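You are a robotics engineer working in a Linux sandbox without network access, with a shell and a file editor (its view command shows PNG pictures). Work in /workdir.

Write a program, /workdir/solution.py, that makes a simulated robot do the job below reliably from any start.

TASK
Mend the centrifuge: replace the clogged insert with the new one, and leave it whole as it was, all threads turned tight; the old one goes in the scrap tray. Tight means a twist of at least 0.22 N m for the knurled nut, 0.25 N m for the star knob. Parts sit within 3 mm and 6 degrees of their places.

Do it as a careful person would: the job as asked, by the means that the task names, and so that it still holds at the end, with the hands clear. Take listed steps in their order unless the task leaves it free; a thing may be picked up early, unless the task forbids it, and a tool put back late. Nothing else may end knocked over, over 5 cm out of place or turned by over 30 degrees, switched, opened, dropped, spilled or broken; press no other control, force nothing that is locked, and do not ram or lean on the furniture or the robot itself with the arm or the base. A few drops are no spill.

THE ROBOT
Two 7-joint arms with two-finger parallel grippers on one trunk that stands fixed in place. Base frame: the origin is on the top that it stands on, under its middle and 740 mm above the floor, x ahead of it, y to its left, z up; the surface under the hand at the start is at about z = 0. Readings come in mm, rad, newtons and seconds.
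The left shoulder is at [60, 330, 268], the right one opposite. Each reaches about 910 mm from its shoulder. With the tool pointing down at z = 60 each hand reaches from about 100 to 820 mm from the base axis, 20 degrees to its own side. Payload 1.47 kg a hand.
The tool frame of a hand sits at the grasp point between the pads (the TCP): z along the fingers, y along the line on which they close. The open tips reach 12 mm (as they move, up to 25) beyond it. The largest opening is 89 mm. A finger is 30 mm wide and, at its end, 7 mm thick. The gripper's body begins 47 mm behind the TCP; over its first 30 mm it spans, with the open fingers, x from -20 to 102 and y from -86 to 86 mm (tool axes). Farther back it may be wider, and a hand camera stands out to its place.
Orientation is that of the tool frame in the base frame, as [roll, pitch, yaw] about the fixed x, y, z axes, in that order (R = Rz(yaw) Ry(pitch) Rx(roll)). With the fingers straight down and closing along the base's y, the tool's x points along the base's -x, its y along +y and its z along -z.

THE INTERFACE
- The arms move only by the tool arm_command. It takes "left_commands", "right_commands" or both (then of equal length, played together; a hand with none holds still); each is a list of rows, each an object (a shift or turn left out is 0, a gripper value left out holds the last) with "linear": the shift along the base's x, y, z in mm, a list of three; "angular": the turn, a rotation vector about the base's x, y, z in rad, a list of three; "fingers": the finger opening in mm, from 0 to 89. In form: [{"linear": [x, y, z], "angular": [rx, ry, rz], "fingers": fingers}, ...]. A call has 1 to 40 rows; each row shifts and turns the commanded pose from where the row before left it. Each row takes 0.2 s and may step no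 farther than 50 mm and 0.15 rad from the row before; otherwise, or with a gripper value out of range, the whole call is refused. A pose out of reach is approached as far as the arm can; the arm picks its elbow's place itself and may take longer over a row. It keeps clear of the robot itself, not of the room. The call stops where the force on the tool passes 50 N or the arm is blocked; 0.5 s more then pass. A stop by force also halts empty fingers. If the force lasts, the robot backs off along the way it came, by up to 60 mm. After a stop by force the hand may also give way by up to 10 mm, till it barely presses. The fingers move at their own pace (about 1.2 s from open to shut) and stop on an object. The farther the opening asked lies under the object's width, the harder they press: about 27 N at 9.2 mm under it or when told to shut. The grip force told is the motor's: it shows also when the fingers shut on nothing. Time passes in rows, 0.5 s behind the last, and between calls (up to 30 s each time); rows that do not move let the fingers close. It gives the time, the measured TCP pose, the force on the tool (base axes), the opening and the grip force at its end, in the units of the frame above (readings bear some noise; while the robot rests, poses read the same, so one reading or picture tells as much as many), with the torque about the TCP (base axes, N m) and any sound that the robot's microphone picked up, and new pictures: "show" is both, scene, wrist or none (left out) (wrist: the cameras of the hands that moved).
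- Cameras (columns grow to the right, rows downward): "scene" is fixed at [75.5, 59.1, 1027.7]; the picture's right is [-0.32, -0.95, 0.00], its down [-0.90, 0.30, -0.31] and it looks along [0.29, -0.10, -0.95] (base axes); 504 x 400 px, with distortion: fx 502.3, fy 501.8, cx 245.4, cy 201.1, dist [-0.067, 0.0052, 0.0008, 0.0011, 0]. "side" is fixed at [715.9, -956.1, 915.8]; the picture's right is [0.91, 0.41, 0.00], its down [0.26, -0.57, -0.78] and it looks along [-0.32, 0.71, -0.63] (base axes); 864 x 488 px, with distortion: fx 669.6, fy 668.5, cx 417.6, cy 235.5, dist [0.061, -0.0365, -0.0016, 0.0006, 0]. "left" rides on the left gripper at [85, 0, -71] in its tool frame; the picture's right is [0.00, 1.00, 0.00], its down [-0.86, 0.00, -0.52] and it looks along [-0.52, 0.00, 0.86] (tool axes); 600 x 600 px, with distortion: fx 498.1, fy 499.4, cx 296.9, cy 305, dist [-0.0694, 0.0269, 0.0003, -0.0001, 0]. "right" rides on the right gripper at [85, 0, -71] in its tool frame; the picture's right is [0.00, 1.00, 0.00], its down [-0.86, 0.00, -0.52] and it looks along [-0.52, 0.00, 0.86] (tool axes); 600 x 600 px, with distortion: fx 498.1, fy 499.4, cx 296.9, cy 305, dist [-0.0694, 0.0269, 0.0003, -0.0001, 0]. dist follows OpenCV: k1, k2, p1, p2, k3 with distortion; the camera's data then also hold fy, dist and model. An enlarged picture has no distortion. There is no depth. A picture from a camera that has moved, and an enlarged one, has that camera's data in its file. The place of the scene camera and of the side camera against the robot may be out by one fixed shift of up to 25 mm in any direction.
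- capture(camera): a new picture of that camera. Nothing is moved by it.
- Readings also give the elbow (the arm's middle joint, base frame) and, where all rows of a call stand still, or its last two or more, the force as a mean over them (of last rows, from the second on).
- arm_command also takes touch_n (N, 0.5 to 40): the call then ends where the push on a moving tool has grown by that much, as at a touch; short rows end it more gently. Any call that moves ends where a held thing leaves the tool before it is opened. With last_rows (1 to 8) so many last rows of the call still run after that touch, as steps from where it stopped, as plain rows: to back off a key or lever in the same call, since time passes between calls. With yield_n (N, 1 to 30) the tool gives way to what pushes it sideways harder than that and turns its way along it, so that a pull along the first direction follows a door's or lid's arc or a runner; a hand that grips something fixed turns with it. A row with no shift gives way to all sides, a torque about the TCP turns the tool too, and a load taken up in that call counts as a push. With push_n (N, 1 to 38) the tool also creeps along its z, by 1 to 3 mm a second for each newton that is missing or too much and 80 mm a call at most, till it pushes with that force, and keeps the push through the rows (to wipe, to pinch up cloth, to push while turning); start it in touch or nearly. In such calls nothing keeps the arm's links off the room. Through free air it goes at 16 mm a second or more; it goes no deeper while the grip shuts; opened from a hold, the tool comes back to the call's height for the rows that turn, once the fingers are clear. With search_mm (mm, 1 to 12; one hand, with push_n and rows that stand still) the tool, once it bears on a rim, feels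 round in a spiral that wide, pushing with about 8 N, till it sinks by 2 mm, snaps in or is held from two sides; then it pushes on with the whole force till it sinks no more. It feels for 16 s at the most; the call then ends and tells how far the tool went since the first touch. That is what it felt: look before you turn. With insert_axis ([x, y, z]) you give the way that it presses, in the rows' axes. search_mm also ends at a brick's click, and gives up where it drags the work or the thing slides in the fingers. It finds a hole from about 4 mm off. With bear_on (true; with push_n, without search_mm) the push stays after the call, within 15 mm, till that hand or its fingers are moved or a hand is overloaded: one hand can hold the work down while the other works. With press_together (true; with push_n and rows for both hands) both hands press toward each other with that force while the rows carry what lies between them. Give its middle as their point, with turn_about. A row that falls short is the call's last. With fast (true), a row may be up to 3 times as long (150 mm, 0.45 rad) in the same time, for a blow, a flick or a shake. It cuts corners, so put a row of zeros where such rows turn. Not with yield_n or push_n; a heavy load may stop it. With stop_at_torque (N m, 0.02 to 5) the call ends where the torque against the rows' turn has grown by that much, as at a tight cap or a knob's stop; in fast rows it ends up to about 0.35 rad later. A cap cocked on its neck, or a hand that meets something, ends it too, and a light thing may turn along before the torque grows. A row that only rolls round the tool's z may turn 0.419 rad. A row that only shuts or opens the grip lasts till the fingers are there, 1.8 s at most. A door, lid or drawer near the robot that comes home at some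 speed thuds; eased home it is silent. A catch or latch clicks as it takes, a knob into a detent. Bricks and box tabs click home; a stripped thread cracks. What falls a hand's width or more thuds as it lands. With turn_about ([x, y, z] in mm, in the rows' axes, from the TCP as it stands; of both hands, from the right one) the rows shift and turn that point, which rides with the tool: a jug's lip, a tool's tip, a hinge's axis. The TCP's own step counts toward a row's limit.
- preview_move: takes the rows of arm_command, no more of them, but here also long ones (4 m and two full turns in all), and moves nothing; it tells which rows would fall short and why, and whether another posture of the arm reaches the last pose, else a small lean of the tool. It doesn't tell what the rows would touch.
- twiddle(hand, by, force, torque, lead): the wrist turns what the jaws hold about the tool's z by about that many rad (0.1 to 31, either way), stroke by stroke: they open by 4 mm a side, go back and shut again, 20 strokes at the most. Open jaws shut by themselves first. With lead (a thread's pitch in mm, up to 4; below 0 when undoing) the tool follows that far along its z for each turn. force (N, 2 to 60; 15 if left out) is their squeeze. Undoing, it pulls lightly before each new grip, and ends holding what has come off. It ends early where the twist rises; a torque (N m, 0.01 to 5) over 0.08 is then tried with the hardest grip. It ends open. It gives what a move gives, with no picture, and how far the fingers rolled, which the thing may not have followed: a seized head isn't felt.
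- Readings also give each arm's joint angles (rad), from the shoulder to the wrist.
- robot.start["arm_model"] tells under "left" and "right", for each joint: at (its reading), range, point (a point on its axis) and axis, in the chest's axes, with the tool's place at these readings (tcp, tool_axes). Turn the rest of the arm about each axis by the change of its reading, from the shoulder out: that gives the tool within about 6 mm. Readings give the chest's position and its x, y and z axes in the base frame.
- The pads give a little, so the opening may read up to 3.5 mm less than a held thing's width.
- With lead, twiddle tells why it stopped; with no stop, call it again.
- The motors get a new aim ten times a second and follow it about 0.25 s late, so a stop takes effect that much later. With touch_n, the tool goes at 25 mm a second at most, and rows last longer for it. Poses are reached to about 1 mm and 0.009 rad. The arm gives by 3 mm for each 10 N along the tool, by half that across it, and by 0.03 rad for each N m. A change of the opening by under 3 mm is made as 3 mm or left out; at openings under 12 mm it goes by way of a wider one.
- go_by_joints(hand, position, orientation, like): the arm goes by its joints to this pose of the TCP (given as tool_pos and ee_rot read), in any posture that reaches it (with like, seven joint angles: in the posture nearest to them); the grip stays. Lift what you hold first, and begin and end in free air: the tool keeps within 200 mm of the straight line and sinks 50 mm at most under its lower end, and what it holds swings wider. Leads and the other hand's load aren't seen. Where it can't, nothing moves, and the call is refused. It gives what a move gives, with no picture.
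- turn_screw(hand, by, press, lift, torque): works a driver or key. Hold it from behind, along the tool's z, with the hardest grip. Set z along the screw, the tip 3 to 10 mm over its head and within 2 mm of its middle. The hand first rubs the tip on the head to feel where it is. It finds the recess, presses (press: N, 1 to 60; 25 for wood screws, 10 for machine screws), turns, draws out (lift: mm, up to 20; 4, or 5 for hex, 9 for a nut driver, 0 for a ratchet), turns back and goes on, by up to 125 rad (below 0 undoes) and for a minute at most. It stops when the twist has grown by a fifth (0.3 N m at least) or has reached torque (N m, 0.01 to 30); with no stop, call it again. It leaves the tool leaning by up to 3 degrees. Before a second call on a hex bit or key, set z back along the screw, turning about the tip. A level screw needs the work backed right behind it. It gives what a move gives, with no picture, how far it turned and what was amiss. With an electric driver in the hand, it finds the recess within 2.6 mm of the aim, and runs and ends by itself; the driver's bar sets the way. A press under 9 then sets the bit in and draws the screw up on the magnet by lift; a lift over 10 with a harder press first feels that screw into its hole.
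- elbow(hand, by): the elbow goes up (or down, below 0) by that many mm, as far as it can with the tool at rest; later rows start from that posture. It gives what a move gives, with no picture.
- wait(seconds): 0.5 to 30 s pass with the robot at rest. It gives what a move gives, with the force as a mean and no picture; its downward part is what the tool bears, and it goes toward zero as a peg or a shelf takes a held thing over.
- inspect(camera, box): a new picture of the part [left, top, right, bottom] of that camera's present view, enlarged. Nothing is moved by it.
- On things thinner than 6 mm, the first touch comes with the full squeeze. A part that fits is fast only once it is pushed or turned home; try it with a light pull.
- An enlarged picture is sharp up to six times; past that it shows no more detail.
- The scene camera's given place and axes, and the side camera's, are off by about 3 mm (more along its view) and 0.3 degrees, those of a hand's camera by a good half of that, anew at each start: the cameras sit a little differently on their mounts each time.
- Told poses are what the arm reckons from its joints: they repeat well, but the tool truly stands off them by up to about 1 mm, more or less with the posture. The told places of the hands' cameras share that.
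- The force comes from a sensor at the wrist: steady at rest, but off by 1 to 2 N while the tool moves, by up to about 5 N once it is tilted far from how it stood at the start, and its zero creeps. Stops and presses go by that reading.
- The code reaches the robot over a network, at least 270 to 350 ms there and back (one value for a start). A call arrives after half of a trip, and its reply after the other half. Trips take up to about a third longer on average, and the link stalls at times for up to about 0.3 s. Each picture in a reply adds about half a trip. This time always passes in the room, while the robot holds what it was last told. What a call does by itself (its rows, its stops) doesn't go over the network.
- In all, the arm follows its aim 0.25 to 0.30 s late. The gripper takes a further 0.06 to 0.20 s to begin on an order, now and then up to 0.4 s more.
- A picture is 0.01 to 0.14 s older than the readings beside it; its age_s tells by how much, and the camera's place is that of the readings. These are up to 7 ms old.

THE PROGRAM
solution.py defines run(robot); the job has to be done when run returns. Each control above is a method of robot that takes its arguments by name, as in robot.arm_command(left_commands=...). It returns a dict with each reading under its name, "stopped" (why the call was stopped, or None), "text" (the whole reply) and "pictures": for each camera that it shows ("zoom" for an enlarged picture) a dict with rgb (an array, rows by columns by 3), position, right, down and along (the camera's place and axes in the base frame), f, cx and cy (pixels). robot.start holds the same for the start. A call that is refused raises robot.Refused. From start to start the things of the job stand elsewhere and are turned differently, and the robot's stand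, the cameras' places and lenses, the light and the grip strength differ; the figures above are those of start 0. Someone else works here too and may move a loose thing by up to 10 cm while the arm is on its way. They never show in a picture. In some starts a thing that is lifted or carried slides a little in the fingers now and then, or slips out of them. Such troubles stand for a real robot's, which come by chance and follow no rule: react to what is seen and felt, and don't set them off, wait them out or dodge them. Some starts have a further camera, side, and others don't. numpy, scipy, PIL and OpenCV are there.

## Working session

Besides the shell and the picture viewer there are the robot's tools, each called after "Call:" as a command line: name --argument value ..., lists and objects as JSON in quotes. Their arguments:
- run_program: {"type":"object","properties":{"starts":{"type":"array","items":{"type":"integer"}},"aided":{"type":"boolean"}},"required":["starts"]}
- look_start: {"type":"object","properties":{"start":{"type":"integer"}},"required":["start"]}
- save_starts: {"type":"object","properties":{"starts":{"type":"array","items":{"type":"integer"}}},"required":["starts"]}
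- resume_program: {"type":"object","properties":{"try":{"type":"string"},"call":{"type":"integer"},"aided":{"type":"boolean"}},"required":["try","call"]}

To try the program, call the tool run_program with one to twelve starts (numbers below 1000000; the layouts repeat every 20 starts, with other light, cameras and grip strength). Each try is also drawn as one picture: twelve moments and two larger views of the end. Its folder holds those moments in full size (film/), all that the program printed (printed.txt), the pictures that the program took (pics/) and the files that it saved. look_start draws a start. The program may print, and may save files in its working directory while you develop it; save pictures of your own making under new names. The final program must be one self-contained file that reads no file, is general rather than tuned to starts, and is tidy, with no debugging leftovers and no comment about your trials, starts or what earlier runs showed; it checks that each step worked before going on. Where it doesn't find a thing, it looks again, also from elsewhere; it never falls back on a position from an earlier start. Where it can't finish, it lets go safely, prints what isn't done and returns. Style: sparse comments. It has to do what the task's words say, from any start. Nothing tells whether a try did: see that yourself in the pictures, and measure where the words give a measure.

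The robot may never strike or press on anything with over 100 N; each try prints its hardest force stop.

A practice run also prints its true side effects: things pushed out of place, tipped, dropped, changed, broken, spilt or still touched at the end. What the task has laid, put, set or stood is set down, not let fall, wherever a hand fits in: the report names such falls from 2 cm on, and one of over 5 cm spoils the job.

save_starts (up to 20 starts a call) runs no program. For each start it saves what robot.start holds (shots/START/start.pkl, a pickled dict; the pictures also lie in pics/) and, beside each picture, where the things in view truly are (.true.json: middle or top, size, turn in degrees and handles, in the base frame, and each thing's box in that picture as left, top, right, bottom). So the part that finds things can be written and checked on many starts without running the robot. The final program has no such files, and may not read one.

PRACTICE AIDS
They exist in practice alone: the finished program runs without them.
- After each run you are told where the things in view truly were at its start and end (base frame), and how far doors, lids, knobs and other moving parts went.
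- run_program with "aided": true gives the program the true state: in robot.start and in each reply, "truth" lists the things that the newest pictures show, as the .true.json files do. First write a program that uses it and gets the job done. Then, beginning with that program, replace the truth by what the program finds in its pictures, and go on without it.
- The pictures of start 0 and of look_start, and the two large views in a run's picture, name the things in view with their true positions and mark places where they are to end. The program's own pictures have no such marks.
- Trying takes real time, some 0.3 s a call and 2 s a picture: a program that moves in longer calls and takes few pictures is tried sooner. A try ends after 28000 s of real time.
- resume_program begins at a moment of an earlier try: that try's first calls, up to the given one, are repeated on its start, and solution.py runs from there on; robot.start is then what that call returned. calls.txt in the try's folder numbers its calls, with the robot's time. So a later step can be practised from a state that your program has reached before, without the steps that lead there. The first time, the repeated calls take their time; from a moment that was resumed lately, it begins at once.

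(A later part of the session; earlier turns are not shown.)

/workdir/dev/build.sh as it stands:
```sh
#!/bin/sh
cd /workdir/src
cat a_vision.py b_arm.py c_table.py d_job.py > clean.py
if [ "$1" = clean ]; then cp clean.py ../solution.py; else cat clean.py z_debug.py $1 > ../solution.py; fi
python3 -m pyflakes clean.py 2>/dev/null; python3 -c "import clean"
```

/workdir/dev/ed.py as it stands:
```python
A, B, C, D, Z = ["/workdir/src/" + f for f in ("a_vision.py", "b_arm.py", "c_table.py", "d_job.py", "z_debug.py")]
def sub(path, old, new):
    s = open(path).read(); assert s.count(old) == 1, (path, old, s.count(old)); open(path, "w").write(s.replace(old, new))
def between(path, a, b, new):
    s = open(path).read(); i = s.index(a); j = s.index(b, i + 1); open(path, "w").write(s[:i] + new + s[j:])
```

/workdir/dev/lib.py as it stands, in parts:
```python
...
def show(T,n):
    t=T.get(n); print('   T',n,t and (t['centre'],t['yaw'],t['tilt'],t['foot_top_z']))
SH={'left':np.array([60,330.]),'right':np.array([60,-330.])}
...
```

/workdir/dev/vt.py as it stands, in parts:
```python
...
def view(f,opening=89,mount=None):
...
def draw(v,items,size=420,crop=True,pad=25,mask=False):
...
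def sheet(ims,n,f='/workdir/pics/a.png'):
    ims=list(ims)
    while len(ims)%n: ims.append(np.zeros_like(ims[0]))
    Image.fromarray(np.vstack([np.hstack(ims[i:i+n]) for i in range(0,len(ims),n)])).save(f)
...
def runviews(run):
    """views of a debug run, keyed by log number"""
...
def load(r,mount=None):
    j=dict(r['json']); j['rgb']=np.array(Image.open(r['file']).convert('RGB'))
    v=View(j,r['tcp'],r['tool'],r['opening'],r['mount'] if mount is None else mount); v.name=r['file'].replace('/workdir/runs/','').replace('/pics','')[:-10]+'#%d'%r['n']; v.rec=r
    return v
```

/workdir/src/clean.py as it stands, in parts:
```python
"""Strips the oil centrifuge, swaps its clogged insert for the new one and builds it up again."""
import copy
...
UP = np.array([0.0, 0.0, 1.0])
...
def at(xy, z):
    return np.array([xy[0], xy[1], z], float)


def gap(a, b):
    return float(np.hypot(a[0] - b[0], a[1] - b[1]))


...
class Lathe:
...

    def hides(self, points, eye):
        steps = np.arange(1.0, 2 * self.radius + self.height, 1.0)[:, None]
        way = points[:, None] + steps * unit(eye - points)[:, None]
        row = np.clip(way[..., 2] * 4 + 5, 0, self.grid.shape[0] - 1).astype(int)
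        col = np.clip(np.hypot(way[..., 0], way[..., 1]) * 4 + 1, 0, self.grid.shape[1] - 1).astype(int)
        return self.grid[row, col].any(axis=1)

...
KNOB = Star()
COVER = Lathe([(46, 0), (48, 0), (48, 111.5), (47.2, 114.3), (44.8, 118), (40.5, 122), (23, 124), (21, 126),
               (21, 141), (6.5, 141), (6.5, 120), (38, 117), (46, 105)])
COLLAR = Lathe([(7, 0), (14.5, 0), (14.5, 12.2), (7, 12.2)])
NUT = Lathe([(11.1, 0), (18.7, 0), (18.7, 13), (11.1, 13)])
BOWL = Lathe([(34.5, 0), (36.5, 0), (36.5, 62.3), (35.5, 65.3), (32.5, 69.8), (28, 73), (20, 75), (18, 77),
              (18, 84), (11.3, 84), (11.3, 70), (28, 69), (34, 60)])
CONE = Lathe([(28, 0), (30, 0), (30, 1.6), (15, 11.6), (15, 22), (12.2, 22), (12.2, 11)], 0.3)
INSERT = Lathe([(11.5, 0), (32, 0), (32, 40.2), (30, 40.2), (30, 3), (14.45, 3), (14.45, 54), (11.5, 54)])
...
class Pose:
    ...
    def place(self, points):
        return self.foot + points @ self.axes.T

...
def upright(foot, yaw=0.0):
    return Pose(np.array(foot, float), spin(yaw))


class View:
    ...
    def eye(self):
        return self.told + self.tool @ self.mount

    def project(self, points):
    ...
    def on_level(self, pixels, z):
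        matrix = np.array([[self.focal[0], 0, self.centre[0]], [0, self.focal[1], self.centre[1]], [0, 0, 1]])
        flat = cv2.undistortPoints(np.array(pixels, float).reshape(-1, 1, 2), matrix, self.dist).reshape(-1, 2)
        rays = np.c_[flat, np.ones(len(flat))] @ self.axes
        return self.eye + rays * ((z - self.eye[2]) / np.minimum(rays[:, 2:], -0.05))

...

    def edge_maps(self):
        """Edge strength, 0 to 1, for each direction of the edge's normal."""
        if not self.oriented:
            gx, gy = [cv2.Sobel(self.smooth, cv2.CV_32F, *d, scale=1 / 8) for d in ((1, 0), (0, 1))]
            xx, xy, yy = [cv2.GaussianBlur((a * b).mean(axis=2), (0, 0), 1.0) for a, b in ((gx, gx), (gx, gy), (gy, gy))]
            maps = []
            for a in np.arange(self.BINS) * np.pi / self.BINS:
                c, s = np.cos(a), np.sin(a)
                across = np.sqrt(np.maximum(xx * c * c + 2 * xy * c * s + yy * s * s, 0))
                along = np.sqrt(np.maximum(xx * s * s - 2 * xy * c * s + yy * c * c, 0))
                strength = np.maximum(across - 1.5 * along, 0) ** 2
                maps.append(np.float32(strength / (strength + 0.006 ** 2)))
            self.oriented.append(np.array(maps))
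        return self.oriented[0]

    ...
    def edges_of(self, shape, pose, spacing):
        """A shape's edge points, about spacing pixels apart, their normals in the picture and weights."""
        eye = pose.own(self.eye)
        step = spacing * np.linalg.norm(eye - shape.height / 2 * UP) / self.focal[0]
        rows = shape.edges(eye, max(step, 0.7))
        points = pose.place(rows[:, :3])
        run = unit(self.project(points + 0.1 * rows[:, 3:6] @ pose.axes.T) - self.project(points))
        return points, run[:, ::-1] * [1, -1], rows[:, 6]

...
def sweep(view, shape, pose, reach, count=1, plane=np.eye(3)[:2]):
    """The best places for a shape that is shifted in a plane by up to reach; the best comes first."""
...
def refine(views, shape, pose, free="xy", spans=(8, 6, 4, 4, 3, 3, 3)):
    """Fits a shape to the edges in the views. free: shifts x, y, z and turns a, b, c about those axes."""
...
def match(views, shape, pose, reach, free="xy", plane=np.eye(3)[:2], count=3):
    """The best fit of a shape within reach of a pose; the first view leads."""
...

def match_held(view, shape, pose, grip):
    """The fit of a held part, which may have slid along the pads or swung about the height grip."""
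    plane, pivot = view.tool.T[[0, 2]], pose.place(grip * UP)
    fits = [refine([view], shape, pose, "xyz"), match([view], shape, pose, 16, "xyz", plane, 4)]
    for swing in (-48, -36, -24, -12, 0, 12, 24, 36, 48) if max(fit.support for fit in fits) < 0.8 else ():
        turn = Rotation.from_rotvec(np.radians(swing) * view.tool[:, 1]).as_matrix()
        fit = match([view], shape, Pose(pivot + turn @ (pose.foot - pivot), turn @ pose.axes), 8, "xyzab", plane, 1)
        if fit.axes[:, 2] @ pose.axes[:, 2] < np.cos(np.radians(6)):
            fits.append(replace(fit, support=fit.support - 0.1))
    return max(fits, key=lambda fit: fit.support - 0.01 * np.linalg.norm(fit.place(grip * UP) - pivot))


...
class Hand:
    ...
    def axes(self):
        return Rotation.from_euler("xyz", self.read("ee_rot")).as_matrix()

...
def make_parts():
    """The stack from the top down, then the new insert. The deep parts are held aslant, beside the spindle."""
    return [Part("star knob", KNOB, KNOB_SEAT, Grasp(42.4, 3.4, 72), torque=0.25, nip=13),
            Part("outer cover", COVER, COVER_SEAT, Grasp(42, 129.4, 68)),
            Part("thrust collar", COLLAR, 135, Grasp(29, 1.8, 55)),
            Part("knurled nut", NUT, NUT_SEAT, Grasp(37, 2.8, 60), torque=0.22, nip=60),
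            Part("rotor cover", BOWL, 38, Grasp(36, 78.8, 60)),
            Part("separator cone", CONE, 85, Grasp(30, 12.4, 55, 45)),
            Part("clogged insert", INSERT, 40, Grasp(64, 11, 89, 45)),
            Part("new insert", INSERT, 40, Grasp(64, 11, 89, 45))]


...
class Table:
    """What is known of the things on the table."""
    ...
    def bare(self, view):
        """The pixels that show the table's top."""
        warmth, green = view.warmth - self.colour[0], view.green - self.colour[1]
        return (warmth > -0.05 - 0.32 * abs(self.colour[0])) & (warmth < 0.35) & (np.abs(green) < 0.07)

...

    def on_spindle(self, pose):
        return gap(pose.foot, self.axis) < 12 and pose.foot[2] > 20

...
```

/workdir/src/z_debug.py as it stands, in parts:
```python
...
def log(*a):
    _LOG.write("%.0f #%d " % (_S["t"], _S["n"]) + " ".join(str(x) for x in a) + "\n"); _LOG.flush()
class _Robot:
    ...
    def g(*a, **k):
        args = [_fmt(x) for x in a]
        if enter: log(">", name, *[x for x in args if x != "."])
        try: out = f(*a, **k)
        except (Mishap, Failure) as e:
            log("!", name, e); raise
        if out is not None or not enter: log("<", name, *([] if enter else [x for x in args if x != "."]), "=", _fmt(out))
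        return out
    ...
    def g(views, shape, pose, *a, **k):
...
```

```bash
cd /workdir/dev; grep -A3 -m1 "> take_off rotor" ../runs/020_start17/log.txt | cut -c1-220; cat > t15.py <<'EOF'
from vt import *
import re
NAMES={"star knob":KNOB,"outer cover":COVER,"thrust collar":COLLAR,"knurled nut":NUT,"rotor cover":BOWL,"separator cone":CONE,"clogged insert":INSERT}
cases=[]
for run in sorted(glob.glob('/workdir/runs/020_start*')):
    run=os.path.basename(run); d,V=runviews(run)
    for l in open(f'/workdir/runs/{run}/log.txt'):
        m=re.match(r'\d+ #(\d+) DROP (.*) (\d)',l)
        if not m: continue
        ns=[n for n in sorted(V) if n>int(m[1]) and abs(V[n]['tcp'][2]-420)<5 and m[2] in V[n]['truth']]
        if not ns: continue
        last=V[ns[-1]]['truth'][m[2]]
        ns=[n for n in ns if np.linalg.norm(np.array(V[n]['truth'][m[2]]['centre'])-last['centre'])<4]
        if last['tilt']>4 or last['foot_top_z'][0]>5: cases.append((run,m[2],int(m[3]),last,[V[n] for n in ns]))
pickle.dump(cases,open('cases.pkl','wb'))
ims=[]
for run,name,mode,t,rs in cases:
    print(run[9:],name,mode,t['tilt'],t['centre'],len(rs),end=' | ')
    vs=[load(r) for r in rs]; c=np.array(t['centre'])
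    v=min(vs,key=lambda v:np.abs(v.project(c)-[300,330]).max()); p=v.project(c); h=int(np.linalg.norm(t['size'])*0.55+18)
    im=cv2.resize(cv2.getRectSubPix(v.rgb,(2*h,2*h),tuple(p)),(190,190),interpolation=cv2.INTER_CUBIC); cv2.putText(im,'%s %s %d'%(run[9:],name.split()[0],t['tilt']),(2,12),0,0.45,(255,0,0)); ims.append(im)
sheet(ims,7)
EOF
python3 t15.py
```

```text
388 #187 > take_off rotor cover
388 #188   preview right hand would fall short: row 8, 9 (row 8: joint 1 at its end (1 is at the shoulder); short by 16.0 mm and 0.052 rad; another posture of the arm reaches the last pose)
388 #188 < travel right 0.0 79.0 60 = False
388 #188 ! take_off there is no way to the spindle for the rotor cover
0 star knob 1 180 [299.0, -276.0, 15.0] 19 | 0 thrust collar 0 180 [204.0, -105.0, 6.0] 10 | 0 rotor cover 2 90 [795.0, -188.0, 37.0] 4 | 0 separator cone 2 180 [494.0, -196.0, 11.0] 7 | 1 star knob 1 34 [442.0, -262.0, 20.0] 18 | 1 outer cover 0 90 [531.0, -255.0, 48.0] 16 | 1 knurled nut 1 0 [464.0, -299.0, 37.0] 9 | 1 rotor cover 0 90 [776.0, -278.0, 37.0] 4 | 1 separator cone 1 128 [358.0, -280.0, 22.0] 7 | 12 rotor cover 1 90 [420.0, -697.0, 37.0] 2 | 15 star knob 0 90 [425.0, -94.0, 21.0] 18 | 15 outer cover 1 90 [131.0, -201.0, 48.0] 16 | 15 knurled nut 1 180 [236.0, -364.0, 7.0] 9 | 15 rotor cover 1 180 [655.0, -291.0, 42.0] 6 | 15 clogged insert 0 141 [310.0, -197.0, 30.0] 4 | 17 outer cover 0 90 [356.0, 167.0, 48.0] 6 | 17 thrust collar 2 180 [258.0, -171.0, 6.0] 4 | 17 knurled nut 2 180 [491.0, -215.0, 7.0] 2 | 5 rotor cover 0 126 [690.0, -297.0, 41.0] 5 | 5 clogged insert 1 90 [304.0, -168.0, 36.0] 4 | 7 star knob 0 180 [555.0, -213.0, 11.0] 20 | 7 outer cover 1 90 [575.0, -617.0, 48.0] 17 | 7 thrust collar 2 166 [246.0, -68.0, 9.0] 11 | 7 knurled nut 1 0 [320.0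, -50.0, 138.0] 8 | 8 star knob 2 180 [259.0, -311.0, 11.0] 11 | 8 rotor cover 0 90 [409.0, -234.0, 37.0] 2 | 
```

View /workdir/pics/a.png

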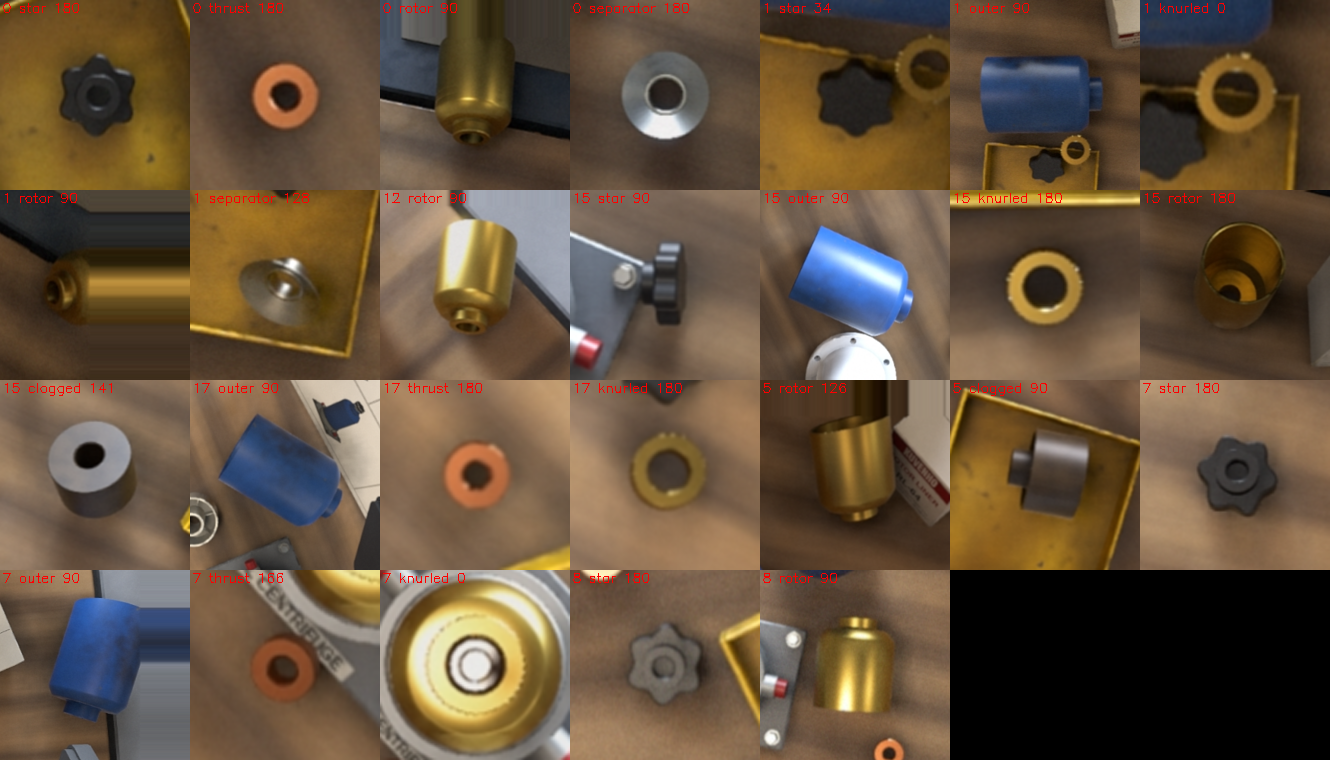

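```bash
cd /workdir; cat runs/01[2-9]_start*/log.txt runs/020*/log.txt | grep -o "(row [0-9]*: [^;]*" | sed 's/(row [0-9]*: //' | sort | uniq -c | sort -rn; grep -l "joint [13] at" runs/*/log.txt | tr '\n' ' '; grep -B14 -m1 "> take_off rotor" runs/020_start17/log.txt | grep "travel\|elbow" | cut -c1-170; python3 - <<'EOF'
import pickle
for s in (32,36,39):
    d=pickle.load(open(f'runs/016_start{s}/dump.pkl','rb'))
    print(s,{(n,t['tilt']) for v in d['views'] for n,t in v['truth'].items() if t.get('tilt',0)>5 and n!='leaflet'})
EOF
```

```text
     32 the arm would meet the other arm
     25 the arm is stretched
     14 joint 1 at its end (1 is at the shoulder)
      7 the arm would meet the robot's body
      4 joint 4 at its end (1 is at the shoulder)
      3 joint 5, 6, 7 at its end (1 is at the shoulder)
      1 joint 2, 4 at its end (1 is at the shoulder)
runs/016_start37/log.txt runs/020_start17/log.txt 375 #176   r send<follow<travel 36 [374.5, -174.8, 155.6] q7 -23 el [69.1, -291.9, 563.0] F [0.4, 0.4, -0.9] Tz -0.05 w 36.7 28.2  
375 #176 < travel right -50.0 = True
381 #180   r send<follow<travel 7 [343.3, -191.0, 420.7] q7 -147 el [71.1, -453.0, 539.2] F [0.5, 0.2, -0.2] Tz -0.01 w 88.8 0.0  
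383 #181   elbow [5.9, -392.1, 553.8] [343.2, -190.9, 420.6]
383 #181 < travel right -31.0 = True
387 #185   r send<follow<travel 6 [278.1, -129.5, 420.2] q7 -163 el [36.0, -432.0, 547.0] F [0.3, 0.3, 0.3] Tz -0.01 w 88.8 0.0  
387 #185 < travel right -31.0 = True
32 set()
36 set()
39 {('separator cone', 6)}
```

```bash
cd /workdir; python3 - <<'EOF'
import sys; sys.path.insert(0,'dev')
from ed import *
sub(A, '''    def hides(self, points, eye):''', '''    def extent(self, pose):
        """The heights of its lowest and its highest point."""
        middles = pose.foot[2] + self.section[:, 1] * pose.axes[2, 2]
        rims = self.section[:, 0] * np.sin(np.radians(pose.lean))
        return (middles - rims).min(), (middles + rims).max()

    def hides(self, points, eye):''')
sub(A, '''        points = pose.place(rows[:, :3])
        run =''', '''        if pose.lean > 20:  # rings seen edge on would count many times over
            rows = rows[np.unique(self.project(pose.place(rows[:, :3])) // spacing @ [1, 4096], return_index=True)[1]]
        points = pose.place(rows[:, :3])
        run =''')
sub(A, '''def match_held(''', '''def match_tumbled(views, shape, middle, reach):
    """The best fit of a part that lies near middle, whichever way up."""
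    guesses = []
    for lean in (0, 30, 90, 130, 180):
        found = []
        for toward, turn in product(range(0, 360, 15) if lean % 180 else [0], shape.turns[::2]):
            pose = Pose(np.zeros(3), Rotation.from_euler("zyz", [turn, lean, toward], degrees=True).as_matrix())
            pose.foot = at(middle - pose.place(shape.height / 2 * UP), -shape.extent(pose)[0])
            found += sweep(views[0], shape, pose, reach)
        guesses += sorted(found, key=lambda guess: -guess.support)[:3]
    return [refine(views, shape, guess, "xyzabc", (10, 8, 8, 6, 6, 4, 4, 3, 3, 3)) for guess in guesses]


def match_held(''')
EOF
dev/build.sh; cd dev; cat > t16.py <<'EOF'
from vt import *
import time
NAMES={"star knob":KNOB,"outer cover":COVER,"thrust collar":COLLAR,"knurled nut":NUT,"rotor cover":BOWL,"separator cone":CONE,"clogged insert":INSERT}
cases=pickle.load(open('cases.pkl','rb'))
d,V=runviews('019_start56'); cases.append(('019_start56','rotor cover',0,dict(centre=[178,-253,45],tilt=105),[V[n] for n in V if n>=200]))
ims=[]
for run,name,mode,t,rs in cases:
    sh=NAMES[name]; c=np.array(t['centre'],float)
    if sh in (NUT,COLLAR) and t['tilt']%180==0 and c[2]<10 or c[2]>100: continue
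    vs=sorted([load(r) for r in rs],key=lambda v:np.abs(v.project(c)-[300,360]).max())
    vs=[vs[0]]+[v for v in vs[1:] if gap(v.eye,vs[0].eye)>60][:1]
    t0=time.time(); F=match_tumbled(vs,sh,c+[8,-6,0],25); F.sort(key=lambda f:-f.support); f=F[0]
    o=[g for g in F if abs(g.lean-f.lean)>25][:1]
    print(run[9:],name,t['tilt'],'-> %.0f s%.2f'%(f.lean,f.support),(f.place(sh.height/2*UP)-c).round(),'next',['%.0f %.2f'%(g.lean,g.support) for g in o],'%.1fs'%(time.time()-t0))
    ims.append(draw(vs[0],[(sh,f)],size=190))
sheet(ims,7)
EOF
python3 t16.py
```

```text
0 star knob 180 -> 7 s0.84 [-1. -2. -8.] next ['173 0.70'] 2.4s
0 rotor cover 90 -> 91 s0.76 [ 1.  1. -2.] next ['26 0.49'] 1.8s
0 separator cone 180 -> 177 s0.90 [ 1. -0.  2.] next ['5 0.80'] 1.4s
1 star knob 34 -> 34 s0.86 [ 0. -1. -5.] next ['3 0.85'] 2.4s
1 outer cover 90 -> 90 s0.85 [-0. -0.  0.] next ['29 0.41'] 2.3s
1 knurled nut 0 -> 4 s0.87 [ 1. -1. -3.] next ['177 0.83'] 1.1s
1 rotor cover 90 -> 89 s0.66 [ 1. -0. -1.] next ['127 0.47'] 1.8s
1 separator cone 128 -> 128 s0.58 [ 0.  0. -1.] next ['89 0.38'] 1.3s
12 rotor cover 90 -> 93 s0.78 [ 3. -2. -4.] next ['22 0.49'] 1.2s
15 star knob 90 -> 89 s0.55 [1. 1. 1.] next ['130 0.34'] 2.2s
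15 outer cover 90 -> 90 s0.91 [2. 1. 3.] next ['130 0.45'] 1.9s
15 rotor cover 180 -> 179 s0.75 [  5.  -0. -10.] next ['95 0.47'] 1.6s
15 clogged insert 141 -> 141 s0.97 [ 1.  0. -3.] next ['173 0.68'] 1.4s
17 outer cover 90 -> 90 s0.83 [ 0. -1. -1.] next ['37 0.36'] 2.0s
5 rotor cover 126 -> 127 s0.81 [5. 1. 1.] next ['40 0.69'] 1.6s
5 clogged insert 90 -> 90 s0.80 [ 2.  2. -2.] next ['130 0.39'] 1.6s
7 star knob 180 -> 2 s0.85 [-0. -2. -8.] next ['175 0.69'] 2.2s
7 outer cover 90 -> 90 s0.84 [ 0. -1. -1.] next ['126 0.46'] 2.1s
7 thrust collar 166 -> 171 s0.83 [-1. -2. -2.] next ['12 0.82'] 1.0s
8 star knob 180 -> 14 s0.66 [ -2.  -0. -11.] next ['168 0.61'] 2.2s
8 rotor cover 90 -> 92 s0.45 [-1. 15. -1.] next ['133 0.33'] 1.7s
56 rotor cover 105 -> 129 s0.80 [-1.  1. -5.] next ['96 0.64'] 1.8s
```

```bash
cd /workdir; python3 - <<'EOF'
import sys; sys.path.insert(0,'dev')
from ed import *
between(A, "def match_tumbled(", "def match_held(", '''def match_fallen(views, shape, spot, reach):
    """The best fit of a part that has come to rest near a spot on the floor, whichever way up."""
    fits = []
    for lean in (0, 30, 90) if shape in (NUT, COLLAR) else (0, 30, 90, 130, 180):
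        guesses = []
        for toward, turn in product(range(0, 360, 15) if lean % 180 else [0], shape.turns[::2]):
            pose = Pose(np.zeros(3), Rotation.from_euler("zyz", [turn, lean, toward], degrees=True).as_matrix())
            pose.foot = spot - at(pose.place(shape.height / 2 * UP), shape.extent(pose)[0])
            guesses += sweep(views[0], shape, pose, reach)
        for guess in sorted(guesses, key=lambda guess: -guess.support)[:3]:
            fit = refine(views, shape, guess, "xyzabc", (10, 8, 8, 6, 6, 4, 4, 3, 3, 3))
            sunk = spot[2] - shape.extent(fit)[0]
            fits.append(refine(views, shape, replace(fit, foot=fit.foot + sunk * UP)) if sunk > 2 else fit)
    return max(fits or [upright(spot)], key=lambda fit: fit.support + 0.02 * (fit.lean < 10))


''')
sub(C, '''    def on_spindle(self, pose):''', '''    def blots(self, view, shape):
        """Places where something of about a shape's size hides the table's top or the tray's floor."""
        size = max(shape.radius, shape.height / 2) * view.focal[0] / view.eye[2]
        hidden = np.float32(~self.bare(view) & ~self.yellow(view) & ~view.covered)
        score = cv2.GaussianBlur(hidden, (0, 0), 0.4 * size) - cv2.GaussianBlur(hidden, (0, 0), 1.2 * size)
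        rows, cols = np.nonzero((score == cv2.dilate(score, np.ones((int(size), int(size))))) & (score > 0.15))
        order = np.argsort(-score[rows, cols])
        places = view.on_level(np.c_[cols, rows][order], 0.8 * shape.radius) if len(order) else []
        return [at(place, 0) for place in places if gap(place, self.axis) > 55], np.sort(score[rows, cols])[::-1]

    def yellow(self, view):
        return (view.green - self.colour[1] > 0.22) & (view.warmth > self.colour[0])

    def on_spindle(self, pose):''')
EOF
dev/build.sh; cd dev; cat > t17.py <<'EOF'
from vt import *
import time
NAMES={"star knob":KNOB,"outer cover":COVER,"thrust collar":COLLAR,"knurled nut":NUT,"rotor cover":BOWL,"separator cone":CONE,"clogged insert":INSERT}
cases=pickle.load(open('cases.pkl','rb'))
d,V=runviews('019_start56'); cases.append(('019_start56','rotor cover',0,dict(centre=[178,-253,45],tilt=105),[V[n] for n in V if n>=200]))
ims=[]
for run,name,mode,t,rs in cases:
    sh=NAMES[name]; c=np.array(t['centre'],float)
    if sh in (NUT,COLLAR) and t['tilt']%180==0 and c[2]<10 or c[2]>100: continue
    d,V=runviews(run); T=Table([]); T.axis=d['axis']; sv=[load(V[n]) for n in sorted(V)[:4]]
    T.colour=[np.median(np.concatenate([getattr(view, k)[~view.covered] for view in sv])) for k in ("warmth","green")]
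    vs=sorted([load(r) for r in rs],key=lambda v:np.abs(v.project(c)-[300,360]).max())
    vs=[vs[0]]+[v for v in vs[1:] if gap(v.eye,vs[0].eye)>60][:1]
    out=[]
    for v in vs:
        P,S=T.blots(v,sh); e=[gap(p,c) for p in P]; k=int(np.argmin(e)) if e else -1
        out.append('%d/%d e%.0f'%(k,len(P),e[k] if e else -1))
    fl=4 if run[9:] in ('0','1') and name in ('star knob','separator cone') and c[0]<450 else 0
    f=match_fallen(vs,sh,at(c+[8,-6,0],fl),25)
    false=[match_fallen(vs[:1],sh,p,25) for p in T.blots(vs[0],sh)[0][:4] if gap(p,c)>70]
    print(run[9:],name,t['tilt'],'-> %.0f s%.2f'%(f.lean,f.support),out,'false',['%.2f/%.2f'%(g.support,refine(vs,sh,g,"xyzabc").support) for g in false])
EOF
python3 t17.py
```

```text
0 star knob 180 -> 7 s0.83 ['1/19 e2', '3/22 e21'] false ['0.38/0.28', '0.60/0.47']
0 rotor cover 90 -> 91 s0.76 ['9/14 e62', '1/14 e62'] false ['0.52/0.41', '0.57/0.56', '0.41/0.30', '0.42/0.37']
0 separator cone 180 -> 177 s0.90 ['1/25 e13', '1/23 e15'] false ['0.38/0.33', '0.51/0.50', '0.67/0.45']
1 star knob 34 -> 3 s0.85 ['3/25 e7', '1/22 e5'] false ['0.60/0.56', '0.70/0.67']
1 outer cover 90 -> 90 s0.85 ['1/5 e20', '0/6 e15'] false ['0.46/0.50', '0.59/0.47', '0.35/0.35']
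1 knurled nut 0 -> 4 s0.87 ['32/33 e17', '23/34 e43'] false ['0.68/0.70', '0.35/0.39', '0.44/0.42']
1 rotor cover 90 -> 89 s0.65 ['8/13 e69', '3/20 e81'] false ['0.51/0.23', '0.53/0.36', '0.48/0.51', '0.47/0.46']
1 separator cone 128 -> 128 s0.61 ['15/17 e4', '16/26 e13'] false ['0.56/0.57', '0.47/0.42', '0.72/0.72', '0.53/0.46']
12 rotor cover 90 -> 92 s0.79 ['7/13 e38'] false ['0.38/0.40', '0.51/0.51', '0.67/0.72', '0.51/0.51']
15 star knob 90 -> 89 s0.55 ['1/18 e8', '1/25 e6'] false ['0.52/0.54', '0.32/0.33', '0.51/0.45']
15 outer cover 90 -> 90 s0.91 ['1/10 e9', '0/9 e28'] false ['0.25/0.29', '0.55/0.52', '0.43/0.41']
15 rotor cover 180 -> 179 s0.72 ['10/12 e23', '7/12 e22'] false ['0.41/0.23', '0.52/0.46', '0.42/0.35', '0.35/0.35']
15 clogged insert 141 -> 141 s0.97 ['2/20 e7', '4/22 e6'] false ['0.73/0.46', '0.29/0.27', '0.38/0.33']
17 outer cover 90 -> 90 s0.83 ['2/10 e23', '3/10 e26'] false ['0.67/0.37', '0.40/0.67', '0.47/0.37']
5 rotor cover 126 -> 127 s0.81 ['4/14 e93', '12/14 e24'] false ['0.42/0.22', '0.57/0.59', '0.26/0.24', '0.22/0.20']
5 clogged insert 90 -> 90 s0.80 ['16/18 e24', '17/19 e23'] false ['0.43/0.54', '0.23/0.21', '0.26/0.23']
7 star knob 180 -> 2 s0.76 ['0/23 e5', '0/17 e2'] false ['0.36/0.29', '0.40/0.36', '0.54/0.39']
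7 outer cover 90 -> 90 s0.84 ['2/5 e19', '5/8 e22'] false ['0.50/0.36', '0.27/0.13', '0.33/0.33']
7 thrust collar 166 -> 12 s0.82 ['4/30 e8', '11/29 e7'] false ['0.72/0.70', '0.72/0.68', '0.37/0.40', '0.32/0.40']
8 star knob 180 -> 5 s0.66 ['0/16 e2', '0/17 e4'] false ['0.51/0.44', '0.50/0.42']
8 rotor cover 90 -> 92 s0.45 ['6/12 e82', '2/14 e76'] false ['0.38/0.27', '0.42/0.34', '0.27/0.18', '0.40/0.25']
56 rotor cover 105 -> 129 s0.80 ['11/15 e12', '9/14 e13'] false ['0.39/0.42', '0.39/0.34', '0.29/0.26', '0.62/0.63']
```

```bash
cd /workdir; python3 - <<'EOF'
import sys; sys.path.insert(0,'dev')
from ed import *
between(C, "    def blots(", "    def on_spindle(", "")
sub(A, '''    def edge_maps(self):''', '''    def change_since(self, earlier):
        """The pixels that differ from an earlier view from about the same place; shadows count for less."""
        grid = np.dstack(np.meshgrid(*map(np.arange, self.size)))
        same = np.float32(earlier.project(self.on_level(grid, 0))).reshape(grid.shape)
        ratio = np.log((self.smooth + 0.05) / (cv2.remap(earlier.smooth, same, None, cv2.INTER_LINEAR) + 0.05))
        ratio = cv2.GaussianBlur(ratio - np.median(ratio, axis=(0, 1)), (0, 0), 1.5)
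        shared = ((same > 2) & (same < self.size - 3)).all(axis=2) & ~self.covered & ~earlier.covered
        return shared & (np.ptp(ratio, axis=2) + 0.3 * np.abs(ratio.mean(axis=2)) > 0.1)

    def blobs(self, mask, shape):
        """The places on the table where a mask has a patch of about a shape's size."""
        size = max(shape.radius, shape.height / 2) * self.focal[0] / self.eye[2]
        inner, outer = [cv2.GaussianBlur(np.float32(mask), (0, 0), k * size) for k in (0.5, 1.3)]
        score = inner - outer
        peaks = np.argwhere((score == cv2.dilate(score, np.ones((int(size), int(size))))) & (score > 0.18))
        return [self.on_level(peak[::-1], 0.8 * shape.radius)[0] for peak in sorted(peaks, key=lambda p: -score[tuple(p)])]

    def edge_maps(self):''')
EOF
dev/build.sh; cd dev; cat > t18.py <<'EOF'
from vt import *
NAMES={"star knob":KNOB,"outer cover":COVER,"thrust collar":COLLAR,"knurled nut":NUT,"rotor cover":BOWL,"separator cone":CONE,"clogged insert":INSERT}
ims=[]
for run,pick in (('020_start0',2),('020_start1',2),('020_start5',2),('020_start15',2),('019_start56',2)):
    d,V=runviews(run); ns=sorted(V); B=[load(V[n],d['mount']) for n in ns[:4]]
    N=[load(V[n]) for n in (ns[-4:] if run[:3]=='020' else [n for n in ns if n>200][:4])]
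    res={}
    for k,(b,v) in enumerate(zip(B,N)):
        m=v.change_since(b)
        for name,t in (v.rec['truth'].items() if run[:3]=='020' else [('rotor cover',dict(centre=[178,-253,45]))]):
            if name in NAMES and (np.abs(v.project(np.array(t['centre'],float))-300)<285).all():
                P=v.blobs(m,NAMES[name]); e=[gap(p,t['centre']) for p in P]
                res.setdefault(name.split()[0],[]).append('%d/%d:%.0f'%(np.argmin(e),len(e),min(e)) if e else '-')
        if k==pick: ims.append(cv2.resize(v.rgb,(260,260),interpolation=cv2.INTER_AREA)); ims.append(cv2.resize(np.uint8(np.dstack([m]*3)*255),(260,260),interpolation=cv2.INTER_AREA))
    print(run,{k:' '.join(x) for k,x in res.items()})
sheet(ims[::2]+ims[1::2],5)
EOF
python3 t18.py
```

```text
020_start0 {'knurled': '0/3:3 0/16:3', 'separator': '0/9:4 0/16:4', 'thrust': '0/22:2 3/36:13', 'star': '3/11:5 1/16:3 1/11:5', 'outer': '0/5:15 0/4:11', 'clogged': '1/15:11 0/8:5'}
020_start1 {'separator': '0/8:14 1/8:11 0/4:13', 'thrust': '0/22:1', 'knurled': '13/17:53 15/17:11 8/9:16', 'star': '11/12:48 9/12:9 3/6:8', 'clogged': '1/7:1 0/7:2', 'outer': '0/5:2 0/3:19'}
020_start5 {'separator': '0/4:11 0/13:10', 'knurled': '5/8:100 1/19:3 1/24:3', 'star': '1/5:29 2/13:2 1/15:8', 'thrust': '0/30:5 0/30:2', 'outer': '1/4:31 0/4:16', 'clogged': '4/12:12 3/12:14', 'rotor': '6/9:6'}
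020_start15 {'thrust': '0/8:4 0/22:2', 'star': '4/5:40 1/12:2 0/16:3', 'separator': '0/9:9', 'clogged': '1/9:7 0/11:3', 'rotor': '0/8:13 0/5:13', 'knurled': '1/23:2 0/17:2'}
019_start56 {'rotor': '2/7:51'}
```

View /workdir/pics/a.png

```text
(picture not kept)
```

```bash
cd /workdir; sed -n '/    def search/,/    # ---- planning/p' src/d_job.py; sed -n '/    def pick_up/,/    def take_off/p' src/d_job.py; grep -n "def \|^class " src/c_table.py | cut -c1-120
```

```text
    def search(self, part):
        table, last = self.table, part.pose
        if gap(last.foot, table.axis) < 60 and not self.hand.load:
            part.pose = replace(last, foot=at(table.axis, min(last.foot[2], SPINDLE_TIP)))
            part.pose = self.find_on_spindle(part)
            if part.pose:
                return
        part.pose = None
        try:
            for spot in (last.foot, *self.SURVEY, *self.ELSEWHERE):
                part.pose = self.find_upright([self.overlook(spot)], part, self.FOUND)
                if part.pose:
                    part.pose.foot[2] = TRAY_FLOOR * table.in_tray(part.pose)
                    return
            raise Failure(f"the {part.name} is lost")
        finally:
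            part.pose = part.pose or last

    def sight(self, hand, part, reach, free="xy"):
        """Looks for a part close to where it should be."""
        pose = match([hand.look()], part.shape, part.pose, reach, "xyz" if free == "xy" and hand.tilt > 10 else free)
        if pose.support < self.SURE or np.linalg.norm(pose.foot - part.pose.foot) > reach + 4:
            raise Mishap(f"the {part.name} is not where it was")
        if free == "xy":
            pose.foot[2] = part.pose.foot[2]
        part.pose = pose
        return pose

    def sight_load(self, hand):
        """Measures how the part sits in the fingers. One that has swung needs another tilt to stand upright."""
        part, grasp = hand.load, hand.grasp
        pose = match_held(hand.look(), part.shape, hand.carried, grasp.low + 4)
        if pose.support > self.SURE:
            hand.carry(part, pose)
        tilt = np.clip(np.degrees(np.arctan2(-hand.hold.axes[0, 2], -hand.hold.axes[2, 2])), -35, 50)
        if abs(tilt - grasp.tilt) > 8:
            hand.grasp = replace(grasp, tilt=float(tilt))
            raise Mishap(f"the {part.name} has swung in the fingers")

    def recover(self, part):
        """Gets the hands clear and brings the places of the things round about up to date."""
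        hand, table = self.hand, self.table
        for arm in (hand, self.helper):
            self.back_off(arm)
        if self.helper.load:
            self.stand(self.helper, part.grasp)
        self.stow(self.helper)
        near = hand.position if hand.load else part.pose.foot
        if not hand.load:
            self.search(part)
        view = self.overlook(near)
        table.tray = self.find_tray([view]) or table.tray
        for other in self.parts:
            if other is not part and not table.on_spindle(other.pose) and gap(other.pose.foot, view.eye) < 170:
                shown = table.blanked(view, [other, hand.load])
                if (support(shown, other.shape, other.pose)[1] > 0.7
                        and match([shown], other.shape, other.pose, 5).support < self.SURE):
                    self.search(other)

    # ---- planning
    def pick_up(self, hand, part, grasp, margin=8):
        """Takes a part that stands on the table; tells whether there was a way to it."""
        foot, free = part.pose.foot, "xyzab" if self.table.is_cramped(part) else "xy"
        azimuths = self.table.azimuths(hand, foot, grasp, self.table.relief([part]), margin)
        if part.shape is KNOB:
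            azimuths = [nearest(part.pose.yaw, azimuth, 60) for azimuth in azimuths]
        hover = part.shape.height + 45 - grasp.height + (0 if grasp.tilt else 10)
        if not self.travel(hand, [(grasp.tcp(foot, a), a) for a in azimuths], grasp.tilt, hover, grasp.opening):
            self.table.shunned.append(foot)
            return False

        def target(reach):
            neck = self.sight(hand, part, reach, free).place(grasp.low * UP)
            return grasp.tcp(at(neck, max(neck[2] - grasp.low, 0)), hand.azimuth)

        hand.grasp = grasp
        if not hand.feel(foot[2] + grasp.height + hover, 6):
            raise Mishap(f"something stands in the way to the {part.name}")
        tcp = target(15)
        if part.shape is KNOB:
            hand.roll(nearest(part.pose.yaw, hand.azimuth, 60) - hand.azimuth)
        hand.settle(at(tcp, hand.position[2]))
        if not hand.feel(tcp[2], 5):
            raise Mishap(f"the fingers met something at the {part.name}")
        hand.settle(target(5))
        hand.close_on(part, part.pose)
        hand.go(hand.position + 20 * UP, 10)
        return True

    def set_down(self, hand, spots, relief):
        """Stands the held part on the first spot that can be reached."""
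        part, grasp = hand.load, hand.grasp
        for spot in spots:
            stances = [(grasp.tcp(spot, a), a) for a in self.table.azimuths(hand, spot, grasp, relief)]
            if self.travel(hand, stances[:12 // len(spots) + 2], grasp.tilt, 45):
                break
        else:
            raise Mishap(f"there is no way to put the {part.name} down")
        self.sight_load(hand)
        rim = spot[2] + part.shape.radius * np.sin(np.radians(hand.carried.lean))
        touch = hand.position[2] - (hand.carried.foot[2] - rim)
        hand.feel(touch - 6, 4, [(touch - 7, touch + 8)])
        if hand.position[2] > touch + 4:
            self.sight_load(hand)
            if hand.carried.foot[2] > rim + 4:
                raise Mishap(f"something is under the {part.name}")
        part.pose = upright(at(hand.carried.foot, spot[2]), hand.carried.yaw)
        hand.release(grasp.opening)
        self.sight(hand, part, 6)
        hand.go(hand.position + (part.shape.height + 40 - grasp.height) * UP, 20)

    def stand(self, hand, wanted):
        """Stands the held part where the working hand can take it again with the wanted grasp."""
        relief = self.table.relief([hand.load])
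        spots = self.spots(hand.load, {(hand, hand.grasp), (self.hand, wanted)}, relief)
        if not spots:
            raise Failure(f"there is no room for the {hand.load.name}")
        self.set_down(hand, spots[:4], relief)

    def take_off(self, part):
6:class Grasp:
14:    def height(self):
18:    def tcp(self, foot, azimuth):
23:    def room(self, foot, azimuth):
27:    def variants(self):
34:class Part:
45:def make_parts():
57:class Relief:
62:    def __init__(self, heights=None):
67:    def cells(cls, points):
72:    def within(cls, centre, radius):
75:    def lift(self, where, height):
78:    def clearance(self, points):
87:def underside(points):
93:def turned(points, azimuths):
98:class Table:
105:    def __init__(self, parts):
110:    def bare(self, view):
115:    def chart(self, views, plate):
141:    def on_spindle(self, pose):
144:    def in_tray(self, pose):
147:    def is_cramped(self, part):
151:    def blanked(self, view, skip):
158:    def relief(self, skip=(), stray=0.0, spindle=True, posts=True):
179:    def route(self, hand, goal, azimuth, tilt, opening=None):
212:    def stances(self, hand, feet, grasp, relief, margin=8):
229:    def azimuths(self, hand, foot, grasp, relief, margin=8):
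233:    def free_spots(self, part, uses, needed, relief):
```

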